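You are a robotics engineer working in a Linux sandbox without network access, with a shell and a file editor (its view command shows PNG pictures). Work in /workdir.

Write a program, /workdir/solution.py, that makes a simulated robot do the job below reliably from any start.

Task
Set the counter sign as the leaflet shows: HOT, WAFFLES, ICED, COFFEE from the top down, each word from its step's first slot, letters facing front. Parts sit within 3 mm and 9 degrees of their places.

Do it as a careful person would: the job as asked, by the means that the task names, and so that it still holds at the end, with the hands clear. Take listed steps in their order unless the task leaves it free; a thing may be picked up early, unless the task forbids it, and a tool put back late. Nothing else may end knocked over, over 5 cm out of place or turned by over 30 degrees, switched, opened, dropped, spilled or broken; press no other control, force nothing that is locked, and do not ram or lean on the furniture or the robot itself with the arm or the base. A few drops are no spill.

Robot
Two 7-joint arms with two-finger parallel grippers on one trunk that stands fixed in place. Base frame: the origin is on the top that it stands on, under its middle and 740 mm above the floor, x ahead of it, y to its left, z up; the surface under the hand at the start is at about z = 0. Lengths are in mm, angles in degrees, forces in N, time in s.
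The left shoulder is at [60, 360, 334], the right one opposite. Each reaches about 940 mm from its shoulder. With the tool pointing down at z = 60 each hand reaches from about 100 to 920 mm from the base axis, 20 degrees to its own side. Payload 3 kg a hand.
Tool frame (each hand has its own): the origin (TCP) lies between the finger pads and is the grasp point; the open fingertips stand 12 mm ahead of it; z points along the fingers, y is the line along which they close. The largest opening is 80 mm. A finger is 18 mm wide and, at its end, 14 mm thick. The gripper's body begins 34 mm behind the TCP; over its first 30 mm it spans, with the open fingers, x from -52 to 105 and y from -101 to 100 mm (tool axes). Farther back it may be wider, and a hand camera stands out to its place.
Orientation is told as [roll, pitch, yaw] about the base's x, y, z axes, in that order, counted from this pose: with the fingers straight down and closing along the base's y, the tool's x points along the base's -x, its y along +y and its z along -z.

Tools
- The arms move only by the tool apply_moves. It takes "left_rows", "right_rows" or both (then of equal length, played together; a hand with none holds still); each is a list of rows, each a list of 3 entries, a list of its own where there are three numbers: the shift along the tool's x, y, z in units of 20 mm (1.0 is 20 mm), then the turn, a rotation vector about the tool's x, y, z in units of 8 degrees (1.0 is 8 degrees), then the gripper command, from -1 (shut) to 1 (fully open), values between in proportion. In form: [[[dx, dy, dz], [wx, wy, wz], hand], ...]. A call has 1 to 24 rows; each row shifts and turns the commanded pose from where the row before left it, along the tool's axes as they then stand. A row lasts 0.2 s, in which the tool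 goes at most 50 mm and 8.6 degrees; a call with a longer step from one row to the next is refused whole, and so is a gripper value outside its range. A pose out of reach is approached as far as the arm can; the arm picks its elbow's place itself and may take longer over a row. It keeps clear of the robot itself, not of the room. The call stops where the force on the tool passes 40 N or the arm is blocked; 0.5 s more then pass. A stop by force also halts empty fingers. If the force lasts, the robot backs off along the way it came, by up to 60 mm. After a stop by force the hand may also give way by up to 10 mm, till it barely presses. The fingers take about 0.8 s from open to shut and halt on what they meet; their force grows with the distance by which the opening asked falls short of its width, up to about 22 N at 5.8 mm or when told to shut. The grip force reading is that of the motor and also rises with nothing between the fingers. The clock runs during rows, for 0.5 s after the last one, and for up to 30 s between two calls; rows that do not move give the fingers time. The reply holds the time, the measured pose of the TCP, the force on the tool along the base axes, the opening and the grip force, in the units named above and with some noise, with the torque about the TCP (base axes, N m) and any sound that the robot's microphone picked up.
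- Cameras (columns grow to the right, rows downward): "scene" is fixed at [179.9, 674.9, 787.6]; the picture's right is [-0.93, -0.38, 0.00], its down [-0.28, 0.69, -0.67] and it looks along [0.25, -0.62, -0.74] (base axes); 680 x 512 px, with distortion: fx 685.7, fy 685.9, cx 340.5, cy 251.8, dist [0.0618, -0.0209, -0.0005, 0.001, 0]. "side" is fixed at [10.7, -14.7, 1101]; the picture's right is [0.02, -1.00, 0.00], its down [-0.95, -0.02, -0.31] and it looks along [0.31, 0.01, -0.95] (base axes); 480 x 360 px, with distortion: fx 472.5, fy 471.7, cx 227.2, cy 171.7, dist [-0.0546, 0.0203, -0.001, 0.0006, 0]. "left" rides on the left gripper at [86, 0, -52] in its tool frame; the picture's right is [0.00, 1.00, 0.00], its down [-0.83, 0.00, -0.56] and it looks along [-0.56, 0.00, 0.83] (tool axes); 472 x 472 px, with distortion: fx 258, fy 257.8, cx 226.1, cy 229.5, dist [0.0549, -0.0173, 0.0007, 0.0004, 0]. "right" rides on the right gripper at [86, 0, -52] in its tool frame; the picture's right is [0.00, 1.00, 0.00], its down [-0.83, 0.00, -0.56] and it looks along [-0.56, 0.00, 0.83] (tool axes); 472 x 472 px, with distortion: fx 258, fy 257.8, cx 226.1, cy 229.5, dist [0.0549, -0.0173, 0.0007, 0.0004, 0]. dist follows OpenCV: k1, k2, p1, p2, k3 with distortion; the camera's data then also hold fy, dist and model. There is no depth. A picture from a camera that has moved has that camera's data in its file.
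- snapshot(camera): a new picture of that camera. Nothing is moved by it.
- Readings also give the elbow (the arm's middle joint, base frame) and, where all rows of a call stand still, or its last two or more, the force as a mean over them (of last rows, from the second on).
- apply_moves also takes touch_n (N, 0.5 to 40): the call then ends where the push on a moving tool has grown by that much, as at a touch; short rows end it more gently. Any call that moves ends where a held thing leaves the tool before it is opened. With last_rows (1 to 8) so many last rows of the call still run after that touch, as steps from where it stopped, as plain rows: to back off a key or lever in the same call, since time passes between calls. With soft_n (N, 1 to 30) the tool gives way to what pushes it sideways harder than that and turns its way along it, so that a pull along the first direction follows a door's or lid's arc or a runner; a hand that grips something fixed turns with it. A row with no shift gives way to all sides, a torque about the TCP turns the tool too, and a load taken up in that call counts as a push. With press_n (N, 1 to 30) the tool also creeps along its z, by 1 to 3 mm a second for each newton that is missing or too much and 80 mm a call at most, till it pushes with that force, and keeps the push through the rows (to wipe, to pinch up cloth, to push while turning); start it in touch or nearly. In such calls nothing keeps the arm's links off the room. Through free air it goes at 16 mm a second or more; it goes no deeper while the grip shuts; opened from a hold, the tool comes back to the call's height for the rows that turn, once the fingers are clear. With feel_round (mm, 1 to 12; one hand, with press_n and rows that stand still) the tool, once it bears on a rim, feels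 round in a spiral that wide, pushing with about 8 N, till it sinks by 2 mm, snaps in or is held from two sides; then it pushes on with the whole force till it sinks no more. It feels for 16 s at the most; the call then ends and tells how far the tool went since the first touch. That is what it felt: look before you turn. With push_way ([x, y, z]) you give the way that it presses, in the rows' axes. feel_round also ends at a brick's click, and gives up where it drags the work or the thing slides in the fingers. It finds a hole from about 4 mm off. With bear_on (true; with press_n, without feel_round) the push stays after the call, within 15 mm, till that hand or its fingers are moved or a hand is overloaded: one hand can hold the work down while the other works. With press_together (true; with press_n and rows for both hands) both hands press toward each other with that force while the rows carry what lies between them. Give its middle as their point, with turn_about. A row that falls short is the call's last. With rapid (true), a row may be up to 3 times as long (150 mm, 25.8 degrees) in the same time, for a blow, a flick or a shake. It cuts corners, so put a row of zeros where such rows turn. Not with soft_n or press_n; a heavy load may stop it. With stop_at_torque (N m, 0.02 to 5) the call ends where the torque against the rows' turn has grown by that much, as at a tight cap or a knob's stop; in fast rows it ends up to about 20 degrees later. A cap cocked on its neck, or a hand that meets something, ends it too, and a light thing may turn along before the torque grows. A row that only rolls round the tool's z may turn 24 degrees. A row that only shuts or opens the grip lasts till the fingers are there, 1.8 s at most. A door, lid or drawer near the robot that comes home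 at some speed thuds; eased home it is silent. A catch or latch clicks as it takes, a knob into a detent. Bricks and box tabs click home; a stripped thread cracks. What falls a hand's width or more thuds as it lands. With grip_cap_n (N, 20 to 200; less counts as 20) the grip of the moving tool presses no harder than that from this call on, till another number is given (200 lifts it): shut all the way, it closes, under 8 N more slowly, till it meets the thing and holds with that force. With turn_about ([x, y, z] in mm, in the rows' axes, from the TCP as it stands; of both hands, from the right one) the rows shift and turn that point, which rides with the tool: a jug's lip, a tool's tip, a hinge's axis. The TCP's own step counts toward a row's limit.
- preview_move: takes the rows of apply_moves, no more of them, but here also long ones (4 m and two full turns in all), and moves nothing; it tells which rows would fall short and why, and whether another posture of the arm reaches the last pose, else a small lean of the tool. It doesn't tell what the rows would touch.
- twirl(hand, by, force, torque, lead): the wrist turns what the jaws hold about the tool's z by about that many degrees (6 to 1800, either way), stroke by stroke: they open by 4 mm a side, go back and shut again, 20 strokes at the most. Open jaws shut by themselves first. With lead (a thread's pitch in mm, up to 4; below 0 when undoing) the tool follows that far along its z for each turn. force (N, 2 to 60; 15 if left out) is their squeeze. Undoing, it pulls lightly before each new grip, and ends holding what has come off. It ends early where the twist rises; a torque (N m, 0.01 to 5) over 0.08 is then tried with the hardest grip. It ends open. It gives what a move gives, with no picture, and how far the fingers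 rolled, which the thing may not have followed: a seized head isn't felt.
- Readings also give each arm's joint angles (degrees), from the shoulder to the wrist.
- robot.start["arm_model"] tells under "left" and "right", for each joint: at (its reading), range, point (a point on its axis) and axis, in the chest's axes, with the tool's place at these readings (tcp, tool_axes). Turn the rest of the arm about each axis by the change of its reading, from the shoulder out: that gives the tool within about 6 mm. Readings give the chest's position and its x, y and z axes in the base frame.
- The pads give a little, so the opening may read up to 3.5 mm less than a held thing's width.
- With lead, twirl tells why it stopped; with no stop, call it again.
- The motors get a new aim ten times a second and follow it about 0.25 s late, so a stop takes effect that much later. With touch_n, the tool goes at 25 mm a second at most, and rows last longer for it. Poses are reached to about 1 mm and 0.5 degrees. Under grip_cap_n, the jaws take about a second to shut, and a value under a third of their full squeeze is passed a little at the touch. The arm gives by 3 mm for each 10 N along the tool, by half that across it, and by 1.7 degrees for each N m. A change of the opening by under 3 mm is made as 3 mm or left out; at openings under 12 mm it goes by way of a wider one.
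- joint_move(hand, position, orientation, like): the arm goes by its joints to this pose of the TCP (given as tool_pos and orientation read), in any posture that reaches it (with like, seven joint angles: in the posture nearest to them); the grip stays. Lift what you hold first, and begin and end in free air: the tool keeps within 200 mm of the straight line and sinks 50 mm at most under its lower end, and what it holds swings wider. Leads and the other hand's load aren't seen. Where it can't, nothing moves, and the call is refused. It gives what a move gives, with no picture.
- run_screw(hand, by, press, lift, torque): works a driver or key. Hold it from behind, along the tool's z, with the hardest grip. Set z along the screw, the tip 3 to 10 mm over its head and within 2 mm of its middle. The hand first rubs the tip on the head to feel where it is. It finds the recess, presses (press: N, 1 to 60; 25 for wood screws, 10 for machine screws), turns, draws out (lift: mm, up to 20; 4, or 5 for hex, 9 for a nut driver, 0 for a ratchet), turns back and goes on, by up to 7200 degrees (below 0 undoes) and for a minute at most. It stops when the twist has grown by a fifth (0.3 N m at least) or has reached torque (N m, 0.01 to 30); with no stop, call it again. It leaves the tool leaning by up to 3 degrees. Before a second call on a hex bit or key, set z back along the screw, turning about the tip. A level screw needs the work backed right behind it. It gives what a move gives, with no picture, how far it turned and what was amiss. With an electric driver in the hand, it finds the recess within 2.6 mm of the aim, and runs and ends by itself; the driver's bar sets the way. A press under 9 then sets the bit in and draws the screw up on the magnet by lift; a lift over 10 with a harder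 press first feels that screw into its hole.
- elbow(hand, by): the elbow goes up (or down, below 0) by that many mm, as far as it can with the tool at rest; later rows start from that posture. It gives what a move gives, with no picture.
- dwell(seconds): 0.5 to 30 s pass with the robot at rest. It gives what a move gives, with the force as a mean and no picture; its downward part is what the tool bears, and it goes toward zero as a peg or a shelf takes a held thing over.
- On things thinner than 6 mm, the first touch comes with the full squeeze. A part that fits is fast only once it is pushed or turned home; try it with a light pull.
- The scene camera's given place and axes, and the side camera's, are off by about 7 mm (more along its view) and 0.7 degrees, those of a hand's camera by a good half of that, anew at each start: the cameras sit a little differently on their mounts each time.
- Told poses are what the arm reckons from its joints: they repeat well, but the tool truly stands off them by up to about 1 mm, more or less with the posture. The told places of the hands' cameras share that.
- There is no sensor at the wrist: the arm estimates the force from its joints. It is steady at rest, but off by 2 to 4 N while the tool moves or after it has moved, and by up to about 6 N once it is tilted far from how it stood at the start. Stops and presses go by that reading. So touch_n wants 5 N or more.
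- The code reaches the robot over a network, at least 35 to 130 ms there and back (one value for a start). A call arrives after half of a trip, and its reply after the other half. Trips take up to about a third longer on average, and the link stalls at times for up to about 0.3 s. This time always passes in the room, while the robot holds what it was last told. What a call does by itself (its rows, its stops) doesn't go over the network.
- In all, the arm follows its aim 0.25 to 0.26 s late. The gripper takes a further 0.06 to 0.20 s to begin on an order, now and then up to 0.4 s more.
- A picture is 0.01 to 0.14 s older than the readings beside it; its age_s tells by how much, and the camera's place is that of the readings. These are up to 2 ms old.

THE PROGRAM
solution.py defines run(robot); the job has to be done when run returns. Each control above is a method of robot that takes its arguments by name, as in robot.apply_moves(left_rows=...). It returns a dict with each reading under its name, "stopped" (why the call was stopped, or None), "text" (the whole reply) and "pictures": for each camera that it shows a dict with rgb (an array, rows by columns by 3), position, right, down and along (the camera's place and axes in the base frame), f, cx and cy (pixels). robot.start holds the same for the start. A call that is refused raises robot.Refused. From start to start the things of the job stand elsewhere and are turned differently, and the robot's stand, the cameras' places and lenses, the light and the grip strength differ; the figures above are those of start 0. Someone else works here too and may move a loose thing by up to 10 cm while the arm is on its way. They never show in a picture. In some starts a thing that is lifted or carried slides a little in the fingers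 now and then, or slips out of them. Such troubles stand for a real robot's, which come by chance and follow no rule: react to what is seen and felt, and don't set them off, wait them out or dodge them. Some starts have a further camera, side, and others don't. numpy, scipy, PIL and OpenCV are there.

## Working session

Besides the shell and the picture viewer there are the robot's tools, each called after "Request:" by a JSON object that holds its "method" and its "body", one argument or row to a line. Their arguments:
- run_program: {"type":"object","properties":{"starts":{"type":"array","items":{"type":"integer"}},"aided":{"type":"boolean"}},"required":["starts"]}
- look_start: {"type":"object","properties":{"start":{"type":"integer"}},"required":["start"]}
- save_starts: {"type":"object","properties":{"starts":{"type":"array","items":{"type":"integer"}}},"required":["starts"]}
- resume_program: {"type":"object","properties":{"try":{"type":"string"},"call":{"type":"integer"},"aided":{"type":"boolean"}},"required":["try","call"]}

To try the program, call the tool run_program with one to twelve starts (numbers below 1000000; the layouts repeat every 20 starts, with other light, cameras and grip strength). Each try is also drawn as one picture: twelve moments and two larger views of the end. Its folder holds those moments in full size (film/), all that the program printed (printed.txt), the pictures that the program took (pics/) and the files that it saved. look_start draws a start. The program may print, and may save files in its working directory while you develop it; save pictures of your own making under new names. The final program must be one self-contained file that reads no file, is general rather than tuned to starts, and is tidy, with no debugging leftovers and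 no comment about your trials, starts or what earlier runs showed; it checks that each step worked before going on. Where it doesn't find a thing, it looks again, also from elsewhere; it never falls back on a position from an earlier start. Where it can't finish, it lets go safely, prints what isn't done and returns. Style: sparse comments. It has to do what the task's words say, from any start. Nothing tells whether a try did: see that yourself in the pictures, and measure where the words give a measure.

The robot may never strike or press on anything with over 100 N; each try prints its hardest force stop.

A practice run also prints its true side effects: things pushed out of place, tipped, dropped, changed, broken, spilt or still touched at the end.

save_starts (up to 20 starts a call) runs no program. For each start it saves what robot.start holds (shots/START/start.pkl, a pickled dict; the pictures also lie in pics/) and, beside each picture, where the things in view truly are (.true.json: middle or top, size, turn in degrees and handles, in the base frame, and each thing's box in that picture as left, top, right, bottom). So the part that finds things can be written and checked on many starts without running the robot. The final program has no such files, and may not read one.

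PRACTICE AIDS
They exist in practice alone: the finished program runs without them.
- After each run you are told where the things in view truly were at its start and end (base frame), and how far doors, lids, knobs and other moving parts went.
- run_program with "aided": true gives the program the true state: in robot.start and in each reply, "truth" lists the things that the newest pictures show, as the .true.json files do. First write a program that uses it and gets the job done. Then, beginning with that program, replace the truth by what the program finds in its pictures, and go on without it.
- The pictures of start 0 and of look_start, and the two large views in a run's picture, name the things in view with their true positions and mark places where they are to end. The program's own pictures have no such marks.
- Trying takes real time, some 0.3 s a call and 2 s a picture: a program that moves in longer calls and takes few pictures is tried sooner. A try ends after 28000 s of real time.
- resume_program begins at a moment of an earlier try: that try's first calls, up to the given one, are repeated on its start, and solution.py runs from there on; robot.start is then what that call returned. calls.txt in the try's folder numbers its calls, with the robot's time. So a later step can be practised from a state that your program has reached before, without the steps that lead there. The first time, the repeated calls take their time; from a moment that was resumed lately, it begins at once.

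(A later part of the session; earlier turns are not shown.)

```bash
cd /workdir; cat src/10_base.py src/20_view.py
```

```text
"""Sets the counter sign: stands the letter tiles in the slots of the stepped stand.

Lengths are in mm and angles in degrees. A pose is a 4 x 4 matrix in the base frame. The axes of
the stand and of a tile are x in reading direction, y to the back and z up.
"""
import contextlib
import itertools
from collections import Counter

import cv2
import numpy as np
from scipy import ndimage
from scipy.optimize import least_squares
from scipy.spatial.transform import Rotation

WORDS = ("COFFEE", "ICED", "WAFFLES", "HOT")  # the leaflet's order, from the lowest step up
HANDS = ("left", "right")
UP = np.array([0.0, 0.0, 1.0])

TILE_HALF = np.array([13.0, 7.0, 22.0])
TILE_CHAMFER = 2.0  # round the foot
TRAY_HALF = (150.0, 134.0)
TRAY_FLOOR, TRAY_RIM = 4.0, 12.0
RAILS = (-100.0, 0.0, 100.0)
LEAFLET_HALF = (290.0, 185.0, 30.0)
STAND_HALF_LENGTH = 116.5
STEP_DEPTH = 46.0
STEP_TOPS = (26.0, 60.0, 94.0, 128.0)
SLOTS_PER_STEP = 7
SLOT_PITCH = 31.0
SLOT_HALF = (13.6, 7.6)
SLOT_DEPTH = 10.0

FINGERTIP = 12.4  # ahead of the TCP
GRIP_DEPTH = 9.5  # of the fingertips under a tile's top; deeper, the hand would hit the steps
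PAD_HALF, PAD_FRONT, PAD_BACK, PAD_THICKNESS = 8.75, 9.3, -5.7, 9.45
BODY_ROWS = 25  # of a hand camera's picture, which show the hand itself
EDGE_NOISE = 0.3  # pixels


# ---------------------------------------------------------------- geometry

def unit(v):
    return v / np.maximum(np.linalg.norm(v, axis=-1, keepdims=True), 1e-9)


def pose(place=(0, 0, 0), turn=(0, 0, 0)):
    """The pose at a place, turned by a rotation vector or matrix."""
    result = np.eye(4)
    turn = np.asarray(turn, float)
    result[:3, :3] = turn if turn.ndim == 2 else cv2.Rodrigues(np.radians(turn))[0]
    result[:3, 3] = place
    return result


def level_pose(place, yaw):
    return pose(place, (0, 0, yaw))


def levelled(frame):
    return level_pose((*frame[:2, 3], 0), yaw_of(frame))


def tool_pose(place, yaw=0.0, pitch=0.0, roll=0.0):
    turn = Rotation.from_euler("xyz", [roll, pitch, yaw], degrees=True).as_matrix()
    return pose(place, turn @ np.diag([-1.0, 1.0, -1.0]))


def inverse(frame):
    return pose(-frame[:3, :3].T @ frame[:3, 3], frame[:3, :3].T)


def shifted(frame, by):
    result = frame.copy()
    result[:3, 3] += by
    return result


def nudged(frame, step):
    """The pose shifted by step[:3] and turned about its own origin by step[3:], in base axes."""
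    return pose(frame[:3, 3] + step[:3], pose(turn=step[3:6])[:3, :3] @ frame[:3, :3])


def carry(frame, points):
    return np.asarray(points, float) @ frame[:3, :3].T + frame[:3, 3]


def turn_between(a, b):
    return Rotation.from_matrix(b[:3, :3] @ a[:3, :3].T).as_rotvec(degrees=True)


def distance(a, b):
    return float(np.linalg.norm(a[:3, 3] - b[:3, 3]))


def yaw_of(frame):
    return float(np.degrees(np.arctan2(frame[1, 0], frame[0, 0])))


def wrap(angle):
    return (angle + 180.0) % 360.0 - 180.0


def lattice(*axes):
    return np.stack(np.meshgrid(*axes, indexing="ij"), -1).reshape(-1, len(axes)).astype(float)


class Trouble(Exception):
    """A step did not go as planned."""


class Boxes:
    """A set of solid boxes, each given as (pose, half sizes)."""

    def __init__(self, boxes):
        self.boxes = list(boxes)
        self.turns = np.array([b[0][:3, :3] for b in self.boxes]).reshape(-1, 3, 3)
        self.places = np.array([b[0][:3, 3] for b in self.boxes]).reshape(-1, 3)
        self.halves = np.array([b[1] for b in self.boxes], float).reshape(-1, 1, 3)

    def local(self, points):
        return (points.reshape(1, -1, 3) - self.places[:, None]) @ self.turns

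    def clearance(self, points):
        """Signed distance of each point from the nearest box."""
        if not self.boxes:
            return np.full(points.shape[:-1], np.inf)
        over = np.abs(self.local(points)) - self.halves
        gap = np.linalg.norm(np.maximum(over, 0), axis=2) + np.minimum(over.max(axis=2), 0)
        return gap.min(axis=0).reshape(points.shape[:-1])

    def near(self, points, margin):
        """The boxes that may come within the margin of these points."""
        flat = points.reshape(-1, 3)
        low, high = flat.min(axis=0), flat.max(axis=0)
        extent = (np.abs(self.turns) * self.halves).sum(axis=2) + (high - low) / 2 + margin
        close = (np.abs(self.places - (low + high) / 2) < extent).all(axis=1)
        return Boxes(itertools.compress(self.boxes, close))

    def hide(self, points, eye, spare=1.0):
        """Which points have a box between them and the eye."""
        if not self.boxes:
            return np.zeros(points.shape[:-1], bool)
        start = self.local(eye)
        ray = self.local(points) - start
        ray[np.abs(ray) < 1e-9] = 1e-9
        a, b = (-self.halves - start) / ray, (self.halves - start) / ray
        enter, leave = np.minimum(a, b).max(axis=2), np.maximum(a, b).min(axis=2)
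        end = 1 - spare / np.linalg.norm(ray, axis=2)
        hit = (enter < np.minimum(leave, end)) & (leave > 0)
        return hit.any(axis=0).reshape(points.shape[:-1])


def slot_middle(step, slot):
    return np.array([(slot - (SLOTS_PER_STEP - 1) / 2) * SLOT_PITCH,
                     (step - 1.5) * STEP_DEPTH, STEP_TOPS[step]])


def seat_pose(stand, step, slot):
    """The pose of a tile that sits in this slot."""
    return stand @ pose(slot_middle(step, slot) + UP * (TILE_HALF[2] - SLOT_DEPTH))


def stand_boxes(stand, shrink=0.0):
    return [(stand @ pose((0, (step - 1.5) * STEP_DEPTH, top / 2)),
             np.array([STAND_HALF_LENGTH, STEP_DEPTH / 2, top / 2]) - shrink)
            for step, top in enumerate(STEP_TOPS)]



# ---------------------------------------------------------------- pictures

def finger_boxes(tool, gap):
    """The two fingers as boxes: the pad, and the link that flares out behind it."""
    return [(tool @ pose((0, side * (gap / 2 + out), z), (side * lean, 0, 0)), np.array(half))
            for side in (-1, 1)
            for out, z, lean, half in ((7.0, 3.0, 0, (9.5, 7.5, 10.0)),
                                       (17.0, -20.0, 22, (11.5, 9.5, 19.0)))]


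def told_frame(picture):
    axes = np.column_stack([picture[name] for name in ("right", "down", "along")])
    return pose(picture["position"], axes)


class Camera:
    """A lens at a pose, whose axes are the picture's right and down and the line of sight."""

    def __init__(self, picture, frame):
        self.focal = np.array([picture["f"], picture.get("fy", picture["f"])])
        self.centre = np.array([picture["cx"], picture["cy"]])
        self.lens = np.array(picture.get("dist", np.zeros(5)), float)
        self.size = np.array(picture["rgb"].shape[1::-1])
        self.frame = frame

    @property
    def eye(self):
        return self.frame[:3, 3]

    def project(self, points, frame=None):
        frame = self.frame if frame is None else frame
        seen = (points - frame[:3, 3]) @ frame[:3, :3]
        flat = np.clip(seen[..., :2] / np.maximum(seen[..., 2:], 1e-3), -1.3, 1.3)
        x, y = flat[..., 0], flat[..., 1]
        k1, k2, p1, p2, k3 = self.lens
        r2 = x * x + y * y
        bent = flat * (1 + r2 * (k1 + r2 * (k2 + r2 * k3)))[..., None]
        bent[..., 0] += 2 * p1 * x * y + p2 * (r2 + 2 * x * x)
        bent[..., 1] += 2 * p2 * x * y + p1 * (r2 + 2 * y * y)
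        return bent * self.focal + self.centre

    def rays(self, pixels):
        matrix = np.array([[self.focal[0], 0, self.centre[0]],
                           [0, self.focal[1], self.centre[1]], [0, 0, 1]])
        flat = cv2.undistortPoints(np.reshape(pixels, (-1, 1, 2)).astype(float), matrix, self.lens)
        return unit(np.c_[flat[:, 0], np.ones(len(flat))]) @ self.frame[:3, :3].T

    def frames(self, pixels, margin=4):
        return ((pixels > margin) & (pixels < self.size - margin - (0, BODY_ROWS))).all(axis=-1)


class View(Camera):
    """A picture of a hand's camera, with the hand as it stood."""

    def __init__(self, picture, tool, gap, mount):
        super().__init__(picture, tool @ mount)
        self.tool, self.gap = tool, gap
        self.blinds = finger_boxes(tool, gap)
        self.rgb = picture["rgb"].astype(np.float32)
        self.grey = self.rgb.mean(axis=2)
        self.red = np.ascontiguousarray(self.rgb[..., 0])

    def sample(self, image, pixels):
        grid = pixels.astype(np.float32).reshape(-1, pixels.shape[-2], 2)
        values = cv2.remap(image, grid, None, cv2.INTER_LINEAR, borderMode=cv2.BORDER_REPLICATE)
        return values.reshape(pixels.shape[:-1] + image.shape[2:])

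    def shows(self, points, solids=()):
        hidden = Boxes(self.blinds + list(solids)).hide(points, self.eye)
        return self.frames(self.project(points)) & ~hidden

    def plan(self, image, middle, half, height, step):
        """The picture laid onto a level square, rows along x, and where that is valid."""
        ticks = np.arange(-half, half + step / 2, step)
        points = lattice(ticks + middle[0], ticks + middle[1], [height])
        pixels = self.project(points).reshape(len(ticks), len(ticks), 2)
        valid = self.frames(pixels) & (self.sample(self.blind_mask(), pixels) == 0)
        return self.sample(image, pixels), valid

    def blind_mask(self):
        mask = np.zeros(self.grey.shape, np.uint8)
        for frame, half in self.blinds:
            corners = self.project(carry(frame, lattice(*[(-1, 1)] * 3) * half))
            cv2.fillConvexPoly(mask, cv2.convexHull(corners.astype(np.int32)), 255)
        return mask


# ---------------------------------------------------------------- fitting models to edges

def rectangle_edges(middle, u, v, pieces=1):
    """The sides of a rectangle with half sides u and v, as rows of (middle, half length, inward)."""
    parts = (np.arange(pieces) + 0.5) / pieces * 1.6 - 0.8
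    return np.array([(middle + side * b + part * a, a * 0.8 / pieces, -side * unit(b))
                     for a, b in ((u, v), (v, u)) for side in (-1, 1) for part in parts])


def placed_edges(frame, edges):
    result = edges @ frame[:3, :3].T
    result[:, 0] += frame[:3, 3]
    return result


class Sight:
    """Edges to be found in a picture; signed ones have a bright side, fixed ones never move."""

    def __init__(self, view, image, edges, signed=True, fixed=False):
        self.view, self.image, self.edges = view, image, edges
        self.signed, self.fixed = signed, fixed

    def measure(self, frame, mount, reach):
        """Finds a pixel on each edge, its normal and its contrast."""
        edges = self.edges if self.fixed else placed_edges(frame, self.edges)
        middle, end, bright = (self.view.project(edges[:, 0] + by, self.view.frame @ mount)
                               for by in (0, edges[:, 1], edges[:, 2]))
        along = end - middle
        normal = unit(along[:, ::-1] * (1, -1))
        normal *= np.where(((bright - middle) * normal).sum(axis=1) < 0, -1, 1)[:, None]
        across = np.arange(-reach - 2, reach + 2.1, 0.5)
        lines = middle[:, None] + np.linspace(-1, 1, 9)[:, None] * along[:, None]
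        pixels = lines[:, :, None] + across[:, None] * normal[:, None, None]
        profile = np.atleast_3d(self.view.sample(self.image, pixels).mean(axis=1)) + 8
        slopes = ndimage.gaussian_filter1d(profile, 1.4, axis=1, order=1)
        shade, slope = profile.mean(axis=2), slopes.mean(axis=2)
        if not self.signed:
            tint = slopes - profile * (slope / shade)[..., None]
            slope = np.hypot(slope, 1.5 * np.linalg.norm(tint, axis=2))
        peak = (slope * np.exp(-0.4 * (across / reach) ** 2))[:, 4:-4].argmax(axis=1) + 4
        rows = np.arange(len(edges))
        before, top, after = (slope[rows, peak + i] for i in (-1, 0, 1))
        fine = np.clip(0.5 * (before - after) / np.minimum(before - 2 * top + after, -1e-6), -1, 1)
        self.pixels, self.normal = middle + (across[peak] + 0.5 * fine)[:, None] * normal, normal
        return 5 * top / shade[rows, peak] * (top >= np.maximum(before, after) * 0.9)

    def misses(self, frame, mount):
        points = self.edges[:, 0] if self.fixed else carry(frame, self.edges[:, 0])
        pixels = self.view.project(points, self.view.frame @ mount)
        return ((pixels - self.pixels) * self.normal).sum(axis=1)


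class Fit:
    """Moves a model, and if allowed the camera's mount, until the edges match the pictures.

    freedom tells how far the six coordinates of a pose may be off, along the given axes.
    """

    def __init__(self, frame, sights, freedom, reaches, mount_freedom=(0,) * 6, axes=np.eye(3)):
        self.guess, self.axes = frame, axes
        self.sights = [sight for sight in sights if len(sight.edges)]
        spread = np.r_[freedom, mount_freedom].astype(float)
        self.step, self.error = np.zeros(12), spread.copy()
        self.agree, self.support = np.zeros(0, bool), 0.0
        for reach in reaches if self.sights else ():
            contrast = np.concatenate([sight.measure(*self._poses(self.step), reach)
                                       for sight in self.sights])
            trust = np.clip(contrast / 0.12 - 0.25, 0, 1)
            for _ in range(3):
                self._improve(spread, trust, reach)
            self.agree = (np.abs(self._misses(self.step)) < 0.9) & (trust > 0.25)
            self.support = float(np.minimum(contrast, 0.6) @ self.agree)
        self.count = int(self.agree.sum())
        self.share = self.count / max(len(self.agree), 1)
        self.frame, self.mount = self._poses(self.step)

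    def _improve(self, spread, trust, reach):
        free = np.flatnonzero(spread)
        misses = self._misses(self.step)
        slopes = np.stack([self._misses(self.step + 0.01 * np.eye(12)[i]) - misses
                           for i in free], axis=1) / 0.01
        weight = trust / (1 + (misses / (0.5 * reach)) ** 2) ** 2 / EDGE_NOISE ** 2
        normal = slopes.T @ (slopes * weight[:, None]) + np.diag(spread[free] ** -2)
        pull = slopes.T @ (misses * weight) + self.step[free] / spread[free] ** 2
        self.step[free] -= np.linalg.solve(normal, pull)
        self.error[free] = np.sqrt(np.diag(np.linalg.inv(normal)))

    def _poses(self, step):
        motion = np.r_[self.axes @ step[:3], self.axes @ step[3:6]]
        return nudged(self.guess, motion), pose(step[6:9], step[9:])

    def _misses(self, step):
        frame, mount = self._poses(step)
        return np.concatenate([sight.misses(frame, mount) for sight in self.sights])


def visible_edges(view, frame, edges, solids):
    world = placed_edges(frame, edges)
    probes = world[:, None, 0] + np.array([(-1, 0), (1, 0), (0, -1.5), (0, 1.5)]) @ world[:, 1:]
    return view.shows(probes, solids).all(axis=1)


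def pad_sight(view):
    """The outline of the black finger pads, which ties the camera to the tool."""
    edges = []
    for side in (-1, 1):
        middle, border = side * (view.gap / 2 + 4.5), side * (view.gap / 2 + PAD_THICKNESS)
        edges += [((PAD_HALF, middle, PAD_FRONT), (0, 2.5, 0), (0, 0, 1)),
                  ((-PAD_HALF, middle, PAD_BACK), (0, 2.5, 0), (-1, 0, 0)),
                  ((PAD_HALF, border, 5.0), (0, 0, 3.0), (0, side, 0)),
                  ((PAD_HALF, border, -1.5), (0, 0, 3.0), (0, side, 0))]
    return Sight(view, view.grey, placed_edges(view.tool, np.array(edges * 3, float)), fixed=True)


def mount_from_pads(view):
    """The camera's true pose on the hand, from a picture with open fingers."""
    shifts = lattice(np.arange(-12, 12.1, 0.75), np.arange(-12, 12.1, 0.75), np.arange(-22, 23, 2))
    sight = pad_sight(view)
    probes = sight.edges[:8, None, 0] + lattice((-1.7, 1.7), (-1, 1))[:, ::-1] @ sight.edges[:8, 1:]
    pixels = view.project(probes.reshape(1, -1, 3) - (shifts @ view.frame[:3, :3].T)[:, None])
    shade = view.sample(np.log(cv2.blur(view.grey, (3, 3)) + 8), pixels).reshape(-1, 8, 2, 2)
    score = np.clip(shade[:, :, 1] - shade[:, :, 0], -0.5, 0.8).sum(axis=(1, 2))
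    view.frame = view.frame @ pose(shifts[score.argmax()])
    fit = Fit(np.eye(4), [sight], (0,) * 6, (4, 2.5, 1.5), (3, 3, 5, 0, 0, 1))
    view.frame = view.frame @ fit.mount
    return inverse(view.tool) @ view.frame


# ---------------------------------------------------------------- the stand

def slot_rims(taken=()):
    rims = np.concatenate([
        rectangle_edges(slot_middle(step, slot), *np.diag(SLOT_HALF + (0,))[:2])
        for step in range(len(STEP_TOPS)) for slot in range(SLOTS_PER_STEP)
        if (step, slot) not in taken])
    rims[:, 2] *= -1
    return rims


def stand_outline():
    """The ends of the steps and the back edge of the highest, which stand out from the table."""
    ends = [((side * (STAND_HALF_LENGTH - 0.1), (step - 1.5) * STEP_DEPTH + y, top), (0, 9, 0), (side, 0, 0))
            for step, top in enumerate(STEP_TOPS) for side in (-1, 1) for y in (-10, 10)]
    back = [((x, 2 * STEP_DEPTH - 0.2, STEP_TOPS[-1]), (9, 0, 0), (0, 1, 0)) for x in range(-100, 101, 20)]
    return np.array(ends + back, float)


def fit_stand(stand, views, taken=(), others=(), reaches=(4, 2.5, 1.5), calibrate=False):
    solids = [*others, *stand_boxes(stand, shrink=0.4),
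              *((seat_pose(stand, *key), TILE_HALF + 1) for key in taken)]
    rims, outline, sights = slot_rims(taken), stand_outline(), []
    for view in views:
        sights += [Sight(view, view.red, rims[visible_edges(view, stand, rims, solids)]),
                   Sight(view, view.rgb, outline[visible_edges(view, stand, outline, solids)], signed=False)]
        sights += [pad_sight(view)] if calibrate else []
    return Fit(stand, sights, (20, 20, 1, 0, 0, 10), reaches,
               np.array([2, 2, 2, 0.4, 0.4, 0.4]) * calibrate)


def find_stand(view, middle, taken=(), half=330.0, step=3.0):
    """Searches a square of the table for the rows of dark slots. Returns the best poses."""
    shade = np.log(view.red + 8)
    plans = [view.plan(shade, middle, half, top, step) for top in STEP_TOPS]
    size = len(plans[0][0])
    ticks = (np.arange(size) - (size - 1) / 2) * step
    results = []
    for yaw in np.arange(-180.0, 180.0, 3.0):
        turn = cv2.getRotationMatrix2D(((size - 1) / 2,) * 2, yaw, 1)
        score = 0
        for level, (image, valid) in enumerate(plans):
            image = cv2.warpAffine(image.T.copy(), turn, (size, size))
            valid = cv2.warpAffine(valid.T.astype(np.float32), turn, (size, size)) > 0.99
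            bar = cv2.blur(image, (7, 3))
            rim = np.minimum(np.roll(bar, 5, axis=0), np.roll(bar, -5, axis=0))
            web = cv2.dilate(cv2.blur(image, (1, 3)), np.ones((1, 2)))
            web = np.minimum(np.roll(web, 5, axis=1), np.roll(web, -5, axis=1))
            dark = np.clip(np.minimum(rim - bar, 2 * (web - bar)), -0.4, 0.4) * valid
            dark = cv2.dilate(dark, np.ones((3, 3))) + dark
            for slot in range(SLOTS_PER_STEP):
                x, y = np.rint(slot_middle(level, slot)[:2] / step).astype(int)
                score = score + np.roll(dark, (-y, -x), axis=(0, 1)) * ((level, slot) not in taken)
        row, column = np.unravel_index(score.argmax(), score.shape)
        place = carry(level_pose((*middle, 0), yaw), (ticks[column], ticks[row], 0))
        results.append((score.max(), level_pose(place, yaw)))
    return [stand for _, stand in sorted(results, key=lambda result: -result[0])]
```

```bash
cd /workdir; cat src/30_tiles.py src/35_letters.py src/38_room.py src/40_arm.py src/45_arm.py
```

```text
# ---------------------------------------------------------------- finding tiles

def tile_edges():
    """The twelve edges of a tile in pieces, and the normals of the two faces that meet in each."""
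    axes, middle = np.diag(TILE_HALF - (0.1, 0.1, TILE_CHAMFER / 2)), UP * TILE_CHAMFER / 2
    edges, faces = [], []
    for k in range(3):
        pieces = int(TILE_HALF[k] // 5.2) + 1
        for a, b in itertools.product((-axes[k - 1], axes[k - 1]), (-axes[k - 2], axes[k - 2])):
            for part in (np.arange(pieces) + 0.5) / pieces * 1.7 - 0.85:
                edges.append((middle + a + b + part * axes[k], axes[k] * 0.85 / pieces, np.zeros(3)))
                faces.append((unit(a), unit(b)))
    return np.array(edges), np.array(faces)


TILE_EDGES, TILE_FACES = tile_edges()


def tile_sight(view, frame, solids, lit_top=False):
    """The edges of a tile that this view should show; lit_top takes only those of a bright top."""
    eye = carry(inverse(frame), view.eye)
    facing = (TILE_FACES * unit(eye - TILE_EDGES[:, :1])).sum(axis=2)
    upward = TILE_FACES @ frame[2, :3]
    rows, first = np.arange(len(facing)), facing.argmax(axis=1)
    of_top = upward.max(axis=1) > 0.8
    first = np.where(of_top, upward.argmax(axis=1), first)
    edges = TILE_EDGES.copy()
    edges[:, 2] = -TILE_FACES[rows, 1 - first]
    plain = (facing.max(axis=1) > 0.25) & (of_top | (np.abs(facing).min(axis=1) > 0.06))
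    keep = plain & visible_edges(view, frame, edges, solids)
    keep &= carry(frame, edges[:, 0])[:, 2] > TRAY_FLOOR + 4
    if lit_top:
        keep &= of_top
    return Sight(view, view.grey if lit_top else view.rgb, edges[keep], signed=lit_top)


def find_tops(view, middle, half, height, sides=(26, 14), least=0.06):
    """Places and yaws of bright rectangles of that size which lie level at that height."""
    image, valid = view.plan(np.log(view.grey + 8), middle, half, height, 1.0)
    image, size = image.T.copy(), len(image)
    best, yaws = np.full(image.shape, -1, np.float32), np.zeros(image.shape)
    for yaw in np.arange(0.0, 180.0, 7.5):
        turn = cv2.getRotationMatrix2D(((size - 1) / 2,) * 2, yaw, 1)
        turned = cv2.warpAffine(image, turn, (size, size), borderMode=cv2.BORDER_REPLICATE)
        contrasts = []
        for axis, length, width in ((0, sides[0], sides[1]), (1, sides[1], sides[0])):
            band = cv2.blur(turned, (length - 3, 3)[::1 - 2 * axis])
            contrasts += [np.roll(band, side * (width // 2 - 2), axis)
                          - np.roll(band, side * (width // 2 + 2), axis) for side in (-1, 1)]
        score = np.min(contrasts, axis=0) + 0.1 * np.minimum(np.mean(contrasts, axis=0), 0.6)
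        score = cv2.warpAffine(score, turn, (size, size), flags=cv2.WARP_INVERSE_MAP)
        yaws[score > best] = yaw
        best = np.maximum(best, score)
    best *= cv2.erode(valid.T.astype(np.uint8), np.ones((13, 13)))
    rows, columns = np.nonzero((best > least) & (best == cv2.dilate(best, np.ones((17, 17)))))
    order = np.argsort(-best[rows, columns])
    return [(np.array([middle[0] - half + c, middle[1] - half + r, height]), yaws[r, c], best[r, c])
            for r, c in zip(rows[order], columns[order])]


# ---------------------------------------------------------------- reading letters

def arc(x, z, half_width, half_height, first, last):
    angles = np.radians(np.linspace(first, last, 24))
    return list(zip(x + half_width * np.cos(angles), z + half_height * np.sin(angles)))


STROKES = {  # middle lines on the tile's front, from its centre
    "A": [[(-9.0, -5), (0, 15.2), (9.0, -5)], [(-5, 1.7), (5, 1.7)]],
    "C": [arc(2.0, 5.7, 9.2, 9.2, 52, 308)],
    "D": [[(-7.6, -3.2), (-7.6, 14.5)] + arc(-1.2, 5.65, 8.9, 8.85, 90, -90) + [(-7.6, -3.2)]],
    "E": [[(4.6, 14.5), (-4.2, 14.5), (-4.2, -3.2), (4.6, -3.2)], [(-4.2, 6), (4.3, 6)]],
    "F": [[(4.3, 14.5), (-4, 14.5), (-4, -4)], [(-4, 6), (4, 6)]],
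    "H": [[(-7.1, -4), (-7.1, 15)], [(7.1, -4), (7.1, 15)], [(-7, 5.9), (7, 5.9)]],
    "I": [[(0, -4), (0, 15)]],
    "L": [[(-4.5, 15), (-4.5, -3.2), (4.9, -3.2)]],
    "O": [arc(0, 5.7, 9.2, 9.2, 0, 360)],
    "S": [arc(0.5, 11, 4.2, 3.8, 40, 240) + arc(-0.2, 1, 4.7, 4.4, 65, -155)],
    "T": [[(-7, 14.5), (7, 14.5)], [(0, 14.5), (0, -4)]],
    "W": [[(-9.8, 16), (-4.6, -3.5), (0, 14.5), (4.6, -3.5), (9.8, 16)]],
}
LETTERS = sorted(STROKES)
FLIPS = [pose(turn=turn) for turn in ((0, 0, 0), (0, 180, 0), (0, 0, 180), (180, 0, 0))]
FACE_X, FACE_Z = np.arange(-11.0, 11.5), np.arange(20.0, -20.5, -1)


def draw_glyphs():
    """Each letter upright and upside down, at a pixel a millimetre with a margin of one."""
    glyphs = []
    for letter in LETTERS:
        ink = np.zeros((43 * 8, 25 * 8), np.uint8)
        lines = [np.rint((np.array(line) * (1, -1) + (12.5, 21.5)) * 8 - 0.5).astype(np.int32)
                 for line in STROKES[letter]]
        cv2.polylines(ink, lines, False, 255, 21 if letter == "W" else 29)
        ink[:38], ink[216:] = 0, 0
        ink = cv2.resize(ink, (25, 43), interpolation=cv2.INTER_AREA) / np.float32(255)
        glyphs += [ink, ink[::-1, ::-1]]
    return np.dstack(glyphs)


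GLYPHS = draw_glyphs()


def read_face(view, frame, solids):
    """Log likelihoods of each letter upright and upside down, and of none, on the front face."""
    nothing = np.zeros((len(LETTERS), 2)), 0.0
    toward = unit(carry(inverse(frame), view.eye) + (0, TILE_HALF[1], 0))
    if toward[1] > -0.25:
        return nothing
    points = carry(frame, lattice(FACE_Z, [-TILE_HALF[1]], FACE_X)[:, ::-1])
    seen = view.shows(points, solids)
    if seen.mean() < 0.5:
        return nothing
    pixels = view.project(points).reshape(len(FACE_Z), len(FACE_X), 2)
    shade = view.sample(view.grey, pixels).ravel()[seen]

    scale = np.column_stack([pixels[20, 12] - pixels[20, 11], pixels[21, 11] - pixels[20, 11]])
    blur = np.linalg.inv(0.8 * np.linalg.inv(scale.T @ scale) + 0.2 * np.eye(2))
    offsets = lattice(np.arange(-7, 8), np.arange(-7, 8))[:, ::-1]
    kernel = np.exp(-0.5 * ((offsets @ blur) * offsets).sum(axis=1)).reshape(15, 15)
    inks = cv2.filter2D(GLYPHS, -1, kernel / kernel.sum(), borderType=cv2.BORDER_CONSTANT)
    inks = np.stack([inks[r:r + len(FACE_Z), c:c + len(FACE_X)].reshape(len(seen), -1)[seen]
                     for r in range(3) for c in range(3)])

    z, x = (lattice(FACE_Z, FACE_X)[seen] / 20).T
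    smooth = np.column_stack([z ** 0, z, z ** 2, z ** 3, x, x * z])
    paper = np.ones(len(shade), bool)
    for _ in range(3):
        light = np.maximum(smooth @ np.linalg.lstsq(smooth[paper], shade[paper], rcond=None)[0], 3)
        paper = shade > 0.85 * light
    basis = np.linalg.qr(smooth)[0]
    dark = 1 - np.minimum(shade / light, 1.3)
    dark -= basis @ (basis.T @ dark)
    inks = inks - basis @ (basis.T @ inks)
    overlap, energy, blank = dark @ inks, (inks ** 2).sum(axis=1), dark @ dark
    depth = np.clip(overlap / np.maximum(energy, 1e-6), 0.5, 1.0)
    errors = (blank - 2 * depth * overlap + depth ** 2 * energy).min(axis=0)
    least = min(errors.min(), blank)
    weight = min(seen.sum() * abs(np.linalg.det(scale)) / 25, 25) / (least + 0.003 * seen.sum())
    return (least - errors).reshape(-1, 2) * weight, (least - blank) * weight


def read_tile(view, frame, solids):
    """Log likelihoods by letter and by the flip that turns the frame into the tile's own."""
    scores = np.zeros((len(LETTERS), len(FLIPS)))
    for side in (0, 2):
        inked, blank = read_face(view, frame @ FLIPS[side], solids)
        scores[:, side:side + 2] += inked
        scores[:, 2 - side:4 - side] += blank
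    return np.maximum(scores, -40)


# ---------------------------------------------------------------- trays and leaflet

def find_tray(views, middle, half=300.0, step=3.0):
    """The pose of a grey-green tray near this place, or None."""
    total = count = 0
    for view in views:
        smooth = cv2.blur(view.rgb, (5, 5)) + 3
        hue, valid = view.plan(np.log(smooth[..., 0] / smooth[..., 1]), middle, half, 8.0, step)
        total = total + valid * np.sign(np.percentile(hue[valid], 8) + 0.06 - hue)
        count = count + valid
    green = (total / np.maximum(count, 1)).T.astype(np.float32)
    size = len(green)
    inner = tuple(int(2 * side / step) // 2 * 2 + 1 for side in TRAY_HALF)
    best = (0.4, None)
    for yaw in np.arange(-90.0, 90.0, 1.5):
        turn = cv2.getRotationMatrix2D(((size - 1) / 2,) * 2, yaw, 1)
        turned = cv2.warpAffine(green, turn, (size, size))
        inside, with_ring = (cv2.boxFilter(turned, -1, tuple(np.add(inner, ring)), normalize=False,
                                           borderType=cv2.BORDER_CONSTANT) for ring in (0, 8))
        score = (2 * inside - with_ring) / np.prod(inner)
        if score.max() > best[0]:
            row, column = np.unravel_index(score.argmax(), score.shape)
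            offset = (np.array([column, row]) - (size - 1) / 2) * step
            best = (score.max(), level_pose((*middle, 0), yaw) @ pose((*offset, 0)))
    return best[1]


def tray_boxes(tray):
    x, y = TRAY_HALF
    parts = [((0, 0, 0), (x, y, TRAY_FLOOR))]
    for side in (-1, 1):
        parts += [((side * (x - 2), 0, 0), (5, y, TRAY_RIM)), ((0, side * (y - 2), 0), (x, 5, TRAY_RIM))]
    return [(tray @ pose(place), np.array(half, float)) for place, half in parts]


def raised_points(first, second):
    """Points in space from two pictures taken side by side."""
    images = [np.clip(128 * view.grey / (cv2.blur(view.grey, (41, 41)) + 4), 0, 255).astype(np.uint8)
              for view in (first, second)]
    free = 255 - cv2.dilate(first.blind_mask(), np.ones((25, 25)))
    corners = cv2.goodFeaturesToTrack(cv2.blur(images[0], (3, 3)), 900, 0.03, 5, mask=free)
    if corners is None:
        return np.zeros((0, 3))
    rays = first.rays(corners)
    guess = second.project(first.eye + 330 * rays).astype(np.float32).reshape(-1, 1, 2)
    ends, found, _ = cv2.calcOpticalFlowPyrLK(*images, corners, guess, winSize=(15, 15), maxLevel=2,
                                              flags=cv2.OPTFLOW_USE_INITIAL_FLOW)
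    others, base = second.rays(ends), second.eye - first.eye
    across = np.cross(rays, others)
    depth = (np.cross(base, others) * across).sum(axis=1) / np.maximum((across ** 2).sum(axis=1), 1e-9)
    points = first.eye + depth[:, None] * rays
    good = ((found.ravel() > 0) & (np.linalg.norm(second.project(points) - ends[:, 0], axis=1) < 0.7)
            & first.frames(corners[:, 0], 10) & second.shows(points) & (depth > 130) & (depth < 700))
    return points[good & (points[:, 2] > 20)]


def find_leaflet(points):
    """The steep, printed sheet among these points as a box, or None."""
    if len(points) < 40:
        return None
    picks = points[np.random.default_rng(0).integers(len(points), size=(600, 3))]
    normals = unit(np.cross(picks[:, 1] - picks[:, 0], picks[:, 2] - picks[:, 0]))
    close = np.abs(normals @ points.T - (normals * picks[:, 0]).sum(axis=1)[:, None]) < 4
    close &= ((np.abs(normals[:, 2]) < 0.75) & (np.linalg.norm(normals, axis=1) > 0.5))[:, None]
    inside = close[close.sum(axis=1).argmax()]
    if inside.sum() < 40:
        return None
    for _ in range(3):
        middle = points[inside].mean(axis=0)
        normal = np.linalg.svd(points[inside] - middle, full_matrices=False)[2][2]
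        inside = np.abs((points - middle) @ normal) < 4
    normal *= np.sign(normal[2])
    across = unit(np.cross(UP, normal))
    slope = np.cross(normal, across)
    middle += across * np.percentile((points[inside] - middle) @ across, (2, 98)).mean()
    middle += slope * (LEAFLET_HALF[1] - 20 - middle[2] / slope[2])
    half = np.array(LEAFLET_HALF)
    return pose(middle - normal * (half[2] - 3), np.column_stack([across, slope, normal])), half


# ---------------------------------------------------------------- arms

def twists(chain):
    """The angle about each inner axis of a chain from the axis before it to the one after it."""
    before, axis, after = chain[..., :-2, :], chain[..., 1:-1, :], chain[..., 2:, :]
    return np.degrees(np.arctan2((np.cross(before, after) * axis).sum(-1), (before * after).sum(-1)))


class Kinematics:
    """One arm with its elbow upright over the line from shoulder to wrist, clear of any wall."""

    def __init__(self, start, hand):
        model, chest = start["arm_model"][hand], np.array(start["chest position"])
        self.points, self.axes = np.array(model["point"]) + chest, unit(np.array(model["axis"]))
        self.tool = pose(np.array(model["tcp"]) + chest, np.array(model["tool_axes"]).T)
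        self.at, self.ranges = np.array(model["at"]), np.array(model["range"])
        self.shoulder, elbow, wrist = self.points[[1, 3, 4]]
        self.upper, self.fore = np.linalg.norm([elbow - self.shoulder, wrist - elbow], axis=1)
        self.upper_bend = np.arccos(abs(unit(elbow - self.shoulder) @ self.axes[2]))
        self.fore_bend = np.arccos(abs(unit(wrist - elbow) @ self.axes[4]))
        x, y, z = carry(inverse(self.tool), wrist)
        self.length, self.offset = -z, np.hypot(x, y)
        chain = np.array([(0, 1, 0), *self.axes, self.tool[:3, 1]])
        self.zero = self.at - twists(chain)
        self.signs = np.sign((self._posture(self.tool[None])[0][0] * chain).sum(axis=1))[:, None]

    def forward(self, angles):
        frame = np.eye(4)
        for point, axis, angle in zip(self.points, self.axes, angles - self.at):
            frame = frame @ pose(point, axis * angle) @ pose(-point)
        return frame @ self.tool

    def solve(self, tools):
        """For each tool pose: whether it is reached at ease, the angles, the wrist and the elbow."""
        chain, wrist, elbow, solved = self._posture(tools)
        low, high = self.ranges.T
        middle = (low + high) / 2
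        angles = middle + wrap(self.zero + twists(chain * self.signs) - middle)
        line = wrist - self.shoulder
        links = np.linspace(elbow, wrist, 5)
        easy = (solved & ((angles > low + 1) & (angles < high - 1)).all(axis=1)
                & (np.abs(angles[:, 4]) < 85) & (np.linalg.norm(line, axis=1) < 700)
                & (np.linalg.norm(line[:, :2], axis=1) > 170)
                & (np.linalg.norm(links[..., :2], axis=2).min(axis=0) > 125)
                & (np.abs(elbow[:, 1]) < abs(self.shoulder[1]) + 50))
        return easy, angles, wrist, elbow

    def _posture(self, tools):
        """Searches the turn of the last joint at which the wrist's hinge is square to the forearm."""
        step, rows = np.radians(6.0), np.arange(len(tools))
        rolls = step * np.arange(-30, 31)[None]
        (_, normal, _, _, forearm, hinge, _), _, _ = self._links(tools[:, None], rolls)
        skew, twist = (forearm * hinge).sum(-1), -(hinge * normal).sum(-1)
        cost = np.where(skew[:, :-1] * skew[:, 1:] <= 0, twist[:, :-1], np.inf)
        best = cost.argmin(axis=1)
        a, b = skew[rows, best], skew[rows, best + 1]
        roll = rolls[0, best] + step * np.clip(a / np.where(a == b, 1, a - b), 0, 1)
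        axes, wrist, elbow = self._links(tools, roll)
        chain = np.stack(np.broadcast_arrays(np.array([0, 1, 0]), *axes, tools[:, :3, 1]), axis=1)
        return chain, wrist, elbow, np.isfinite(cost[rows, best])

    def _links(self, tools, roll):
        x, y, z, tcp = (tools[..., :3, i] for i in range(4))
        out = -np.cos(roll)[..., None] * x + np.sin(roll)[..., None] * y
        wrist = tcp - self.length * z - self.offset * out
        span = np.linalg.norm(wrist - self.shoulder, axis=-1, keepdims=True)
        along = (wrist - self.shoulder) / span
        normal = unit(np.cross(UP, along))
        rise = np.cross(along, normal)
        lift, dip = (np.arccos(np.clip((span ** 2 + a ** 2 - b ** 2) / (2 * span * a), -1, 1))
                     for a, b in ((self.upper, self.fore), (self.fore, self.upper)))
        to_elbow, upper_arm, forearm = (np.cos(angle) * along + np.sin(angle) * rise for angle in
                                        (lift, lift + self.upper_bend, -dip - self.fore_bend))
        axes = UP, normal, upper_arm, normal, forearm, np.cross(out, z), z
        return axes, wrist, self.shoulder + self.upper * to_elbow


def hand_points(gap):
    """Points on the outside of the fingers, the hand and its camera, in the tool's axes."""
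    fingers = [lattice(np.linspace(-half, half, 4),
                       side * (gap / 2 + np.array([1, thickness / 2, thickness])), [z])
               for side in (-1, 1)
               for z, thickness, half in ((FINGERTIP, 13.5, 8), (2.4, 13.5, 9),
                                          (-7.6, 16.2, 10), (-22, 26, 10.5))]
    along = np.linspace(-101, 101, 16)
    body = [lattice((-17, -6, 6, 17), along, [-34.5]), lattice((-24, 24), along, (-48, -100)),
            lattice((-17, 17), (-101, 101), (-74, -150)),
            lattice((-52, -38), (-15, 0, 15), (-46, -65, -83))]
    camera = [lattice([x], (-20, -7, 7, 20), [z])
              for x, z in ((76, -61), (85, -54), (94, -47), (104, -58), (114, -70), (55, -80))]
    angles, z = lattice(np.radians(np.arange(0, 360, 45)), (-110, -160, -210)).T
    wrist = [np.c_[50 * np.cos(angles), 50 * np.sin(angles), z]]
    return np.concatenate(fingers + body + camera + wrist)


def with_tile(hold, width):
    """The points of a hand that holds a tile."""
    corners = lattice((-1, 0, 1), (-1, 1), (-1, 0, 1)) * TILE_HALF
    return np.concatenate([hand_points(width), carry(inverse(hold), corners)])


def sweep(start, goal, step=35.0):
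    """Poses a row apart on the straight way from start to goal."""
    change = np.r_[(goal - start)[:3, 3], turn_between(start, goal)]
    rows = max(np.linalg.norm(change[:3]) / step, np.linalg.norm(change[3:]) / 7.5, 1)
    return np.array([nudged(start, part * change)
                     for part in np.linspace(0, 1, int(np.ceil(rows)) + 1)[1:]])


def heading(tool):
    return float(np.degrees(np.arctan2(-tool[0, 1], tool[1, 1])))


class Arm:
    """Moves one arm and takes the pictures of its hand."""

    def __init__(self, robot, hand, readings):
        self.robot, self.hand, self.readings = robot, hand, readings
        self.kinematics = Kinematics(robot.start, hand)
        self.side = 1 if hand == "left" else -1
        self.lens = robot.start["pictures"][hand]
        self.told_mount = self.mount = inverse(self.tool) @ told_frame(self.lens)
        self.aim, self.opening = self.tool, 80.0  # as last commanded
        self.busy = True  # not out of the other arm's way
        self.held = self.grip = None  # the tile in the fingers, and the grip as it was planned
        self.hold = None  # the tool's pose on that tile, as last seen
        self.hold_known = True

    def read(self, name):
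        return self.readings[f"{self.hand}_{name}"]

    @property
    def tool(self):
        roll, pitch, yaw = self.read("orientation")
        return tool_pose(self.read("tool_pos"), yaw, pitch, roll)

    @property
    def gap(self):
        return self.read("finger_gap")

    def points(self, opening=0.0):
        if self.held:
            return with_tile(self.hold, self.grip.width)
        return hand_points(max(self.gap, opening))

    def placing(self, target):
        """The tool pose that brings the lower end of the held tile to where it is in the target."""
        tool, foot = target @ self.grip.hold, -target[2, :3] * TILE_HALF
        return shifted(tool, carry(target, foot) - carry(tool @ inverse(self.hold), foot))

    def look(self):
        picture = self.robot.snapshot(camera=self.hand)["pictures"][self.hand]
        turn = told_frame(picture)[:3, :3] @ self.told_mount[:3, :3].T
        view = View(picture, pose(self.read("tool_pos"), turn), self.gap, self.mount)
        dbg_view(self, view, picture)  #DBG
        return view

    def command(self, name, **arguments):
        try:
            reply = getattr(self.robot, name)(**arguments)
        except self.robot.Refused as refusal:
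            raise Trouble(f"a move of the {self.hand} arm was refused: {refusal}") from None
        self.readings.update(reply)
        return reply["stopped"]

    def rows(self, poses):
        steps = [inverse(a) @ b for a, b in zip([self.aim, *poses], poses)]
        return [[(step[:3, 3] / 20).tolist(), (turn_between(np.eye(4), step) / 8).tolist(),
                 self.opening / 40 - 1] for step in steps]

    def play(self, poses, **options):
        """Goes through these poses and returns why it was stopped, if it was."""
        for first in range(0, len(poses), 24):
            part = poses[first:first + 24]
            stopped = self.command("apply_moves", **{f"{self.hand}_rows": self.rows(part)}, **options)
            dbg_move(self, part[-1], stopped, 'rows')  #DBG
            if stopped or "press_n" in options or distance(self.tool, part[-1]) > 5:
                self.aim = self.tool
                return stopped or "it did not arrive"
            # The robot keeps its own aim; single readings scatter round it.
            miss = np.r_[(self.tool - part[-1])[:3, 3], turn_between(part[-1], self.tool)]
            self.aim = nudged(part[-1], miss * 0.25)
        return None

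    def follow(self, poses, **options):
        stopped = self.play(poses, **options)
        if stopped:
            raise Trouble(f"the {self.hand} arm was stopped: {stopped}")

    def move(self, goal, step=35.0, **options):
        self.follow(sweep(self.aim, goal, step), **options)

    def rise(self, by):
        self.move(shifted(self.aim, UP * by), step=15)

    def swing(self, way, angles):
        """Goes along these poses by the joints, so that the elbow stays up, and ends at these angles."""
        goal = way[-1]
        turn = Rotation.from_matrix(goal[:3, :3] @ tool_pose((0, 0, 0))[:3, :3])
        try:
            stopped = self.command("joint_move", hand=self.hand, position=goal[:3, 3].tolist(),
                                   orientation=turn.as_euler("xyz", degrees=True).tolist(),
                                   like=angles.tolist())
        except Trouble:  # rows may go closer to the robot itself
            dbg('  ROWS instead')  #DBG
            self.follow(np.concatenate([sweep(a, b) for a, b in zip([self.aim, *way], way)]))
            return
        dbg_move(self, goal, stopped, 'joint')  #DBG
        if stopped or distance(self.tool, goal) > 5:
            self.aim = self.tool
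            raise Trouble(f"the {self.hand} arm was stopped: {stopped or 'it did not arrive'}")
        self.aim = goal

    def set_opening(self, opening):
        self.opening = float(np.clip(opening, 0, 80))
        self.follow([self.aim])
```

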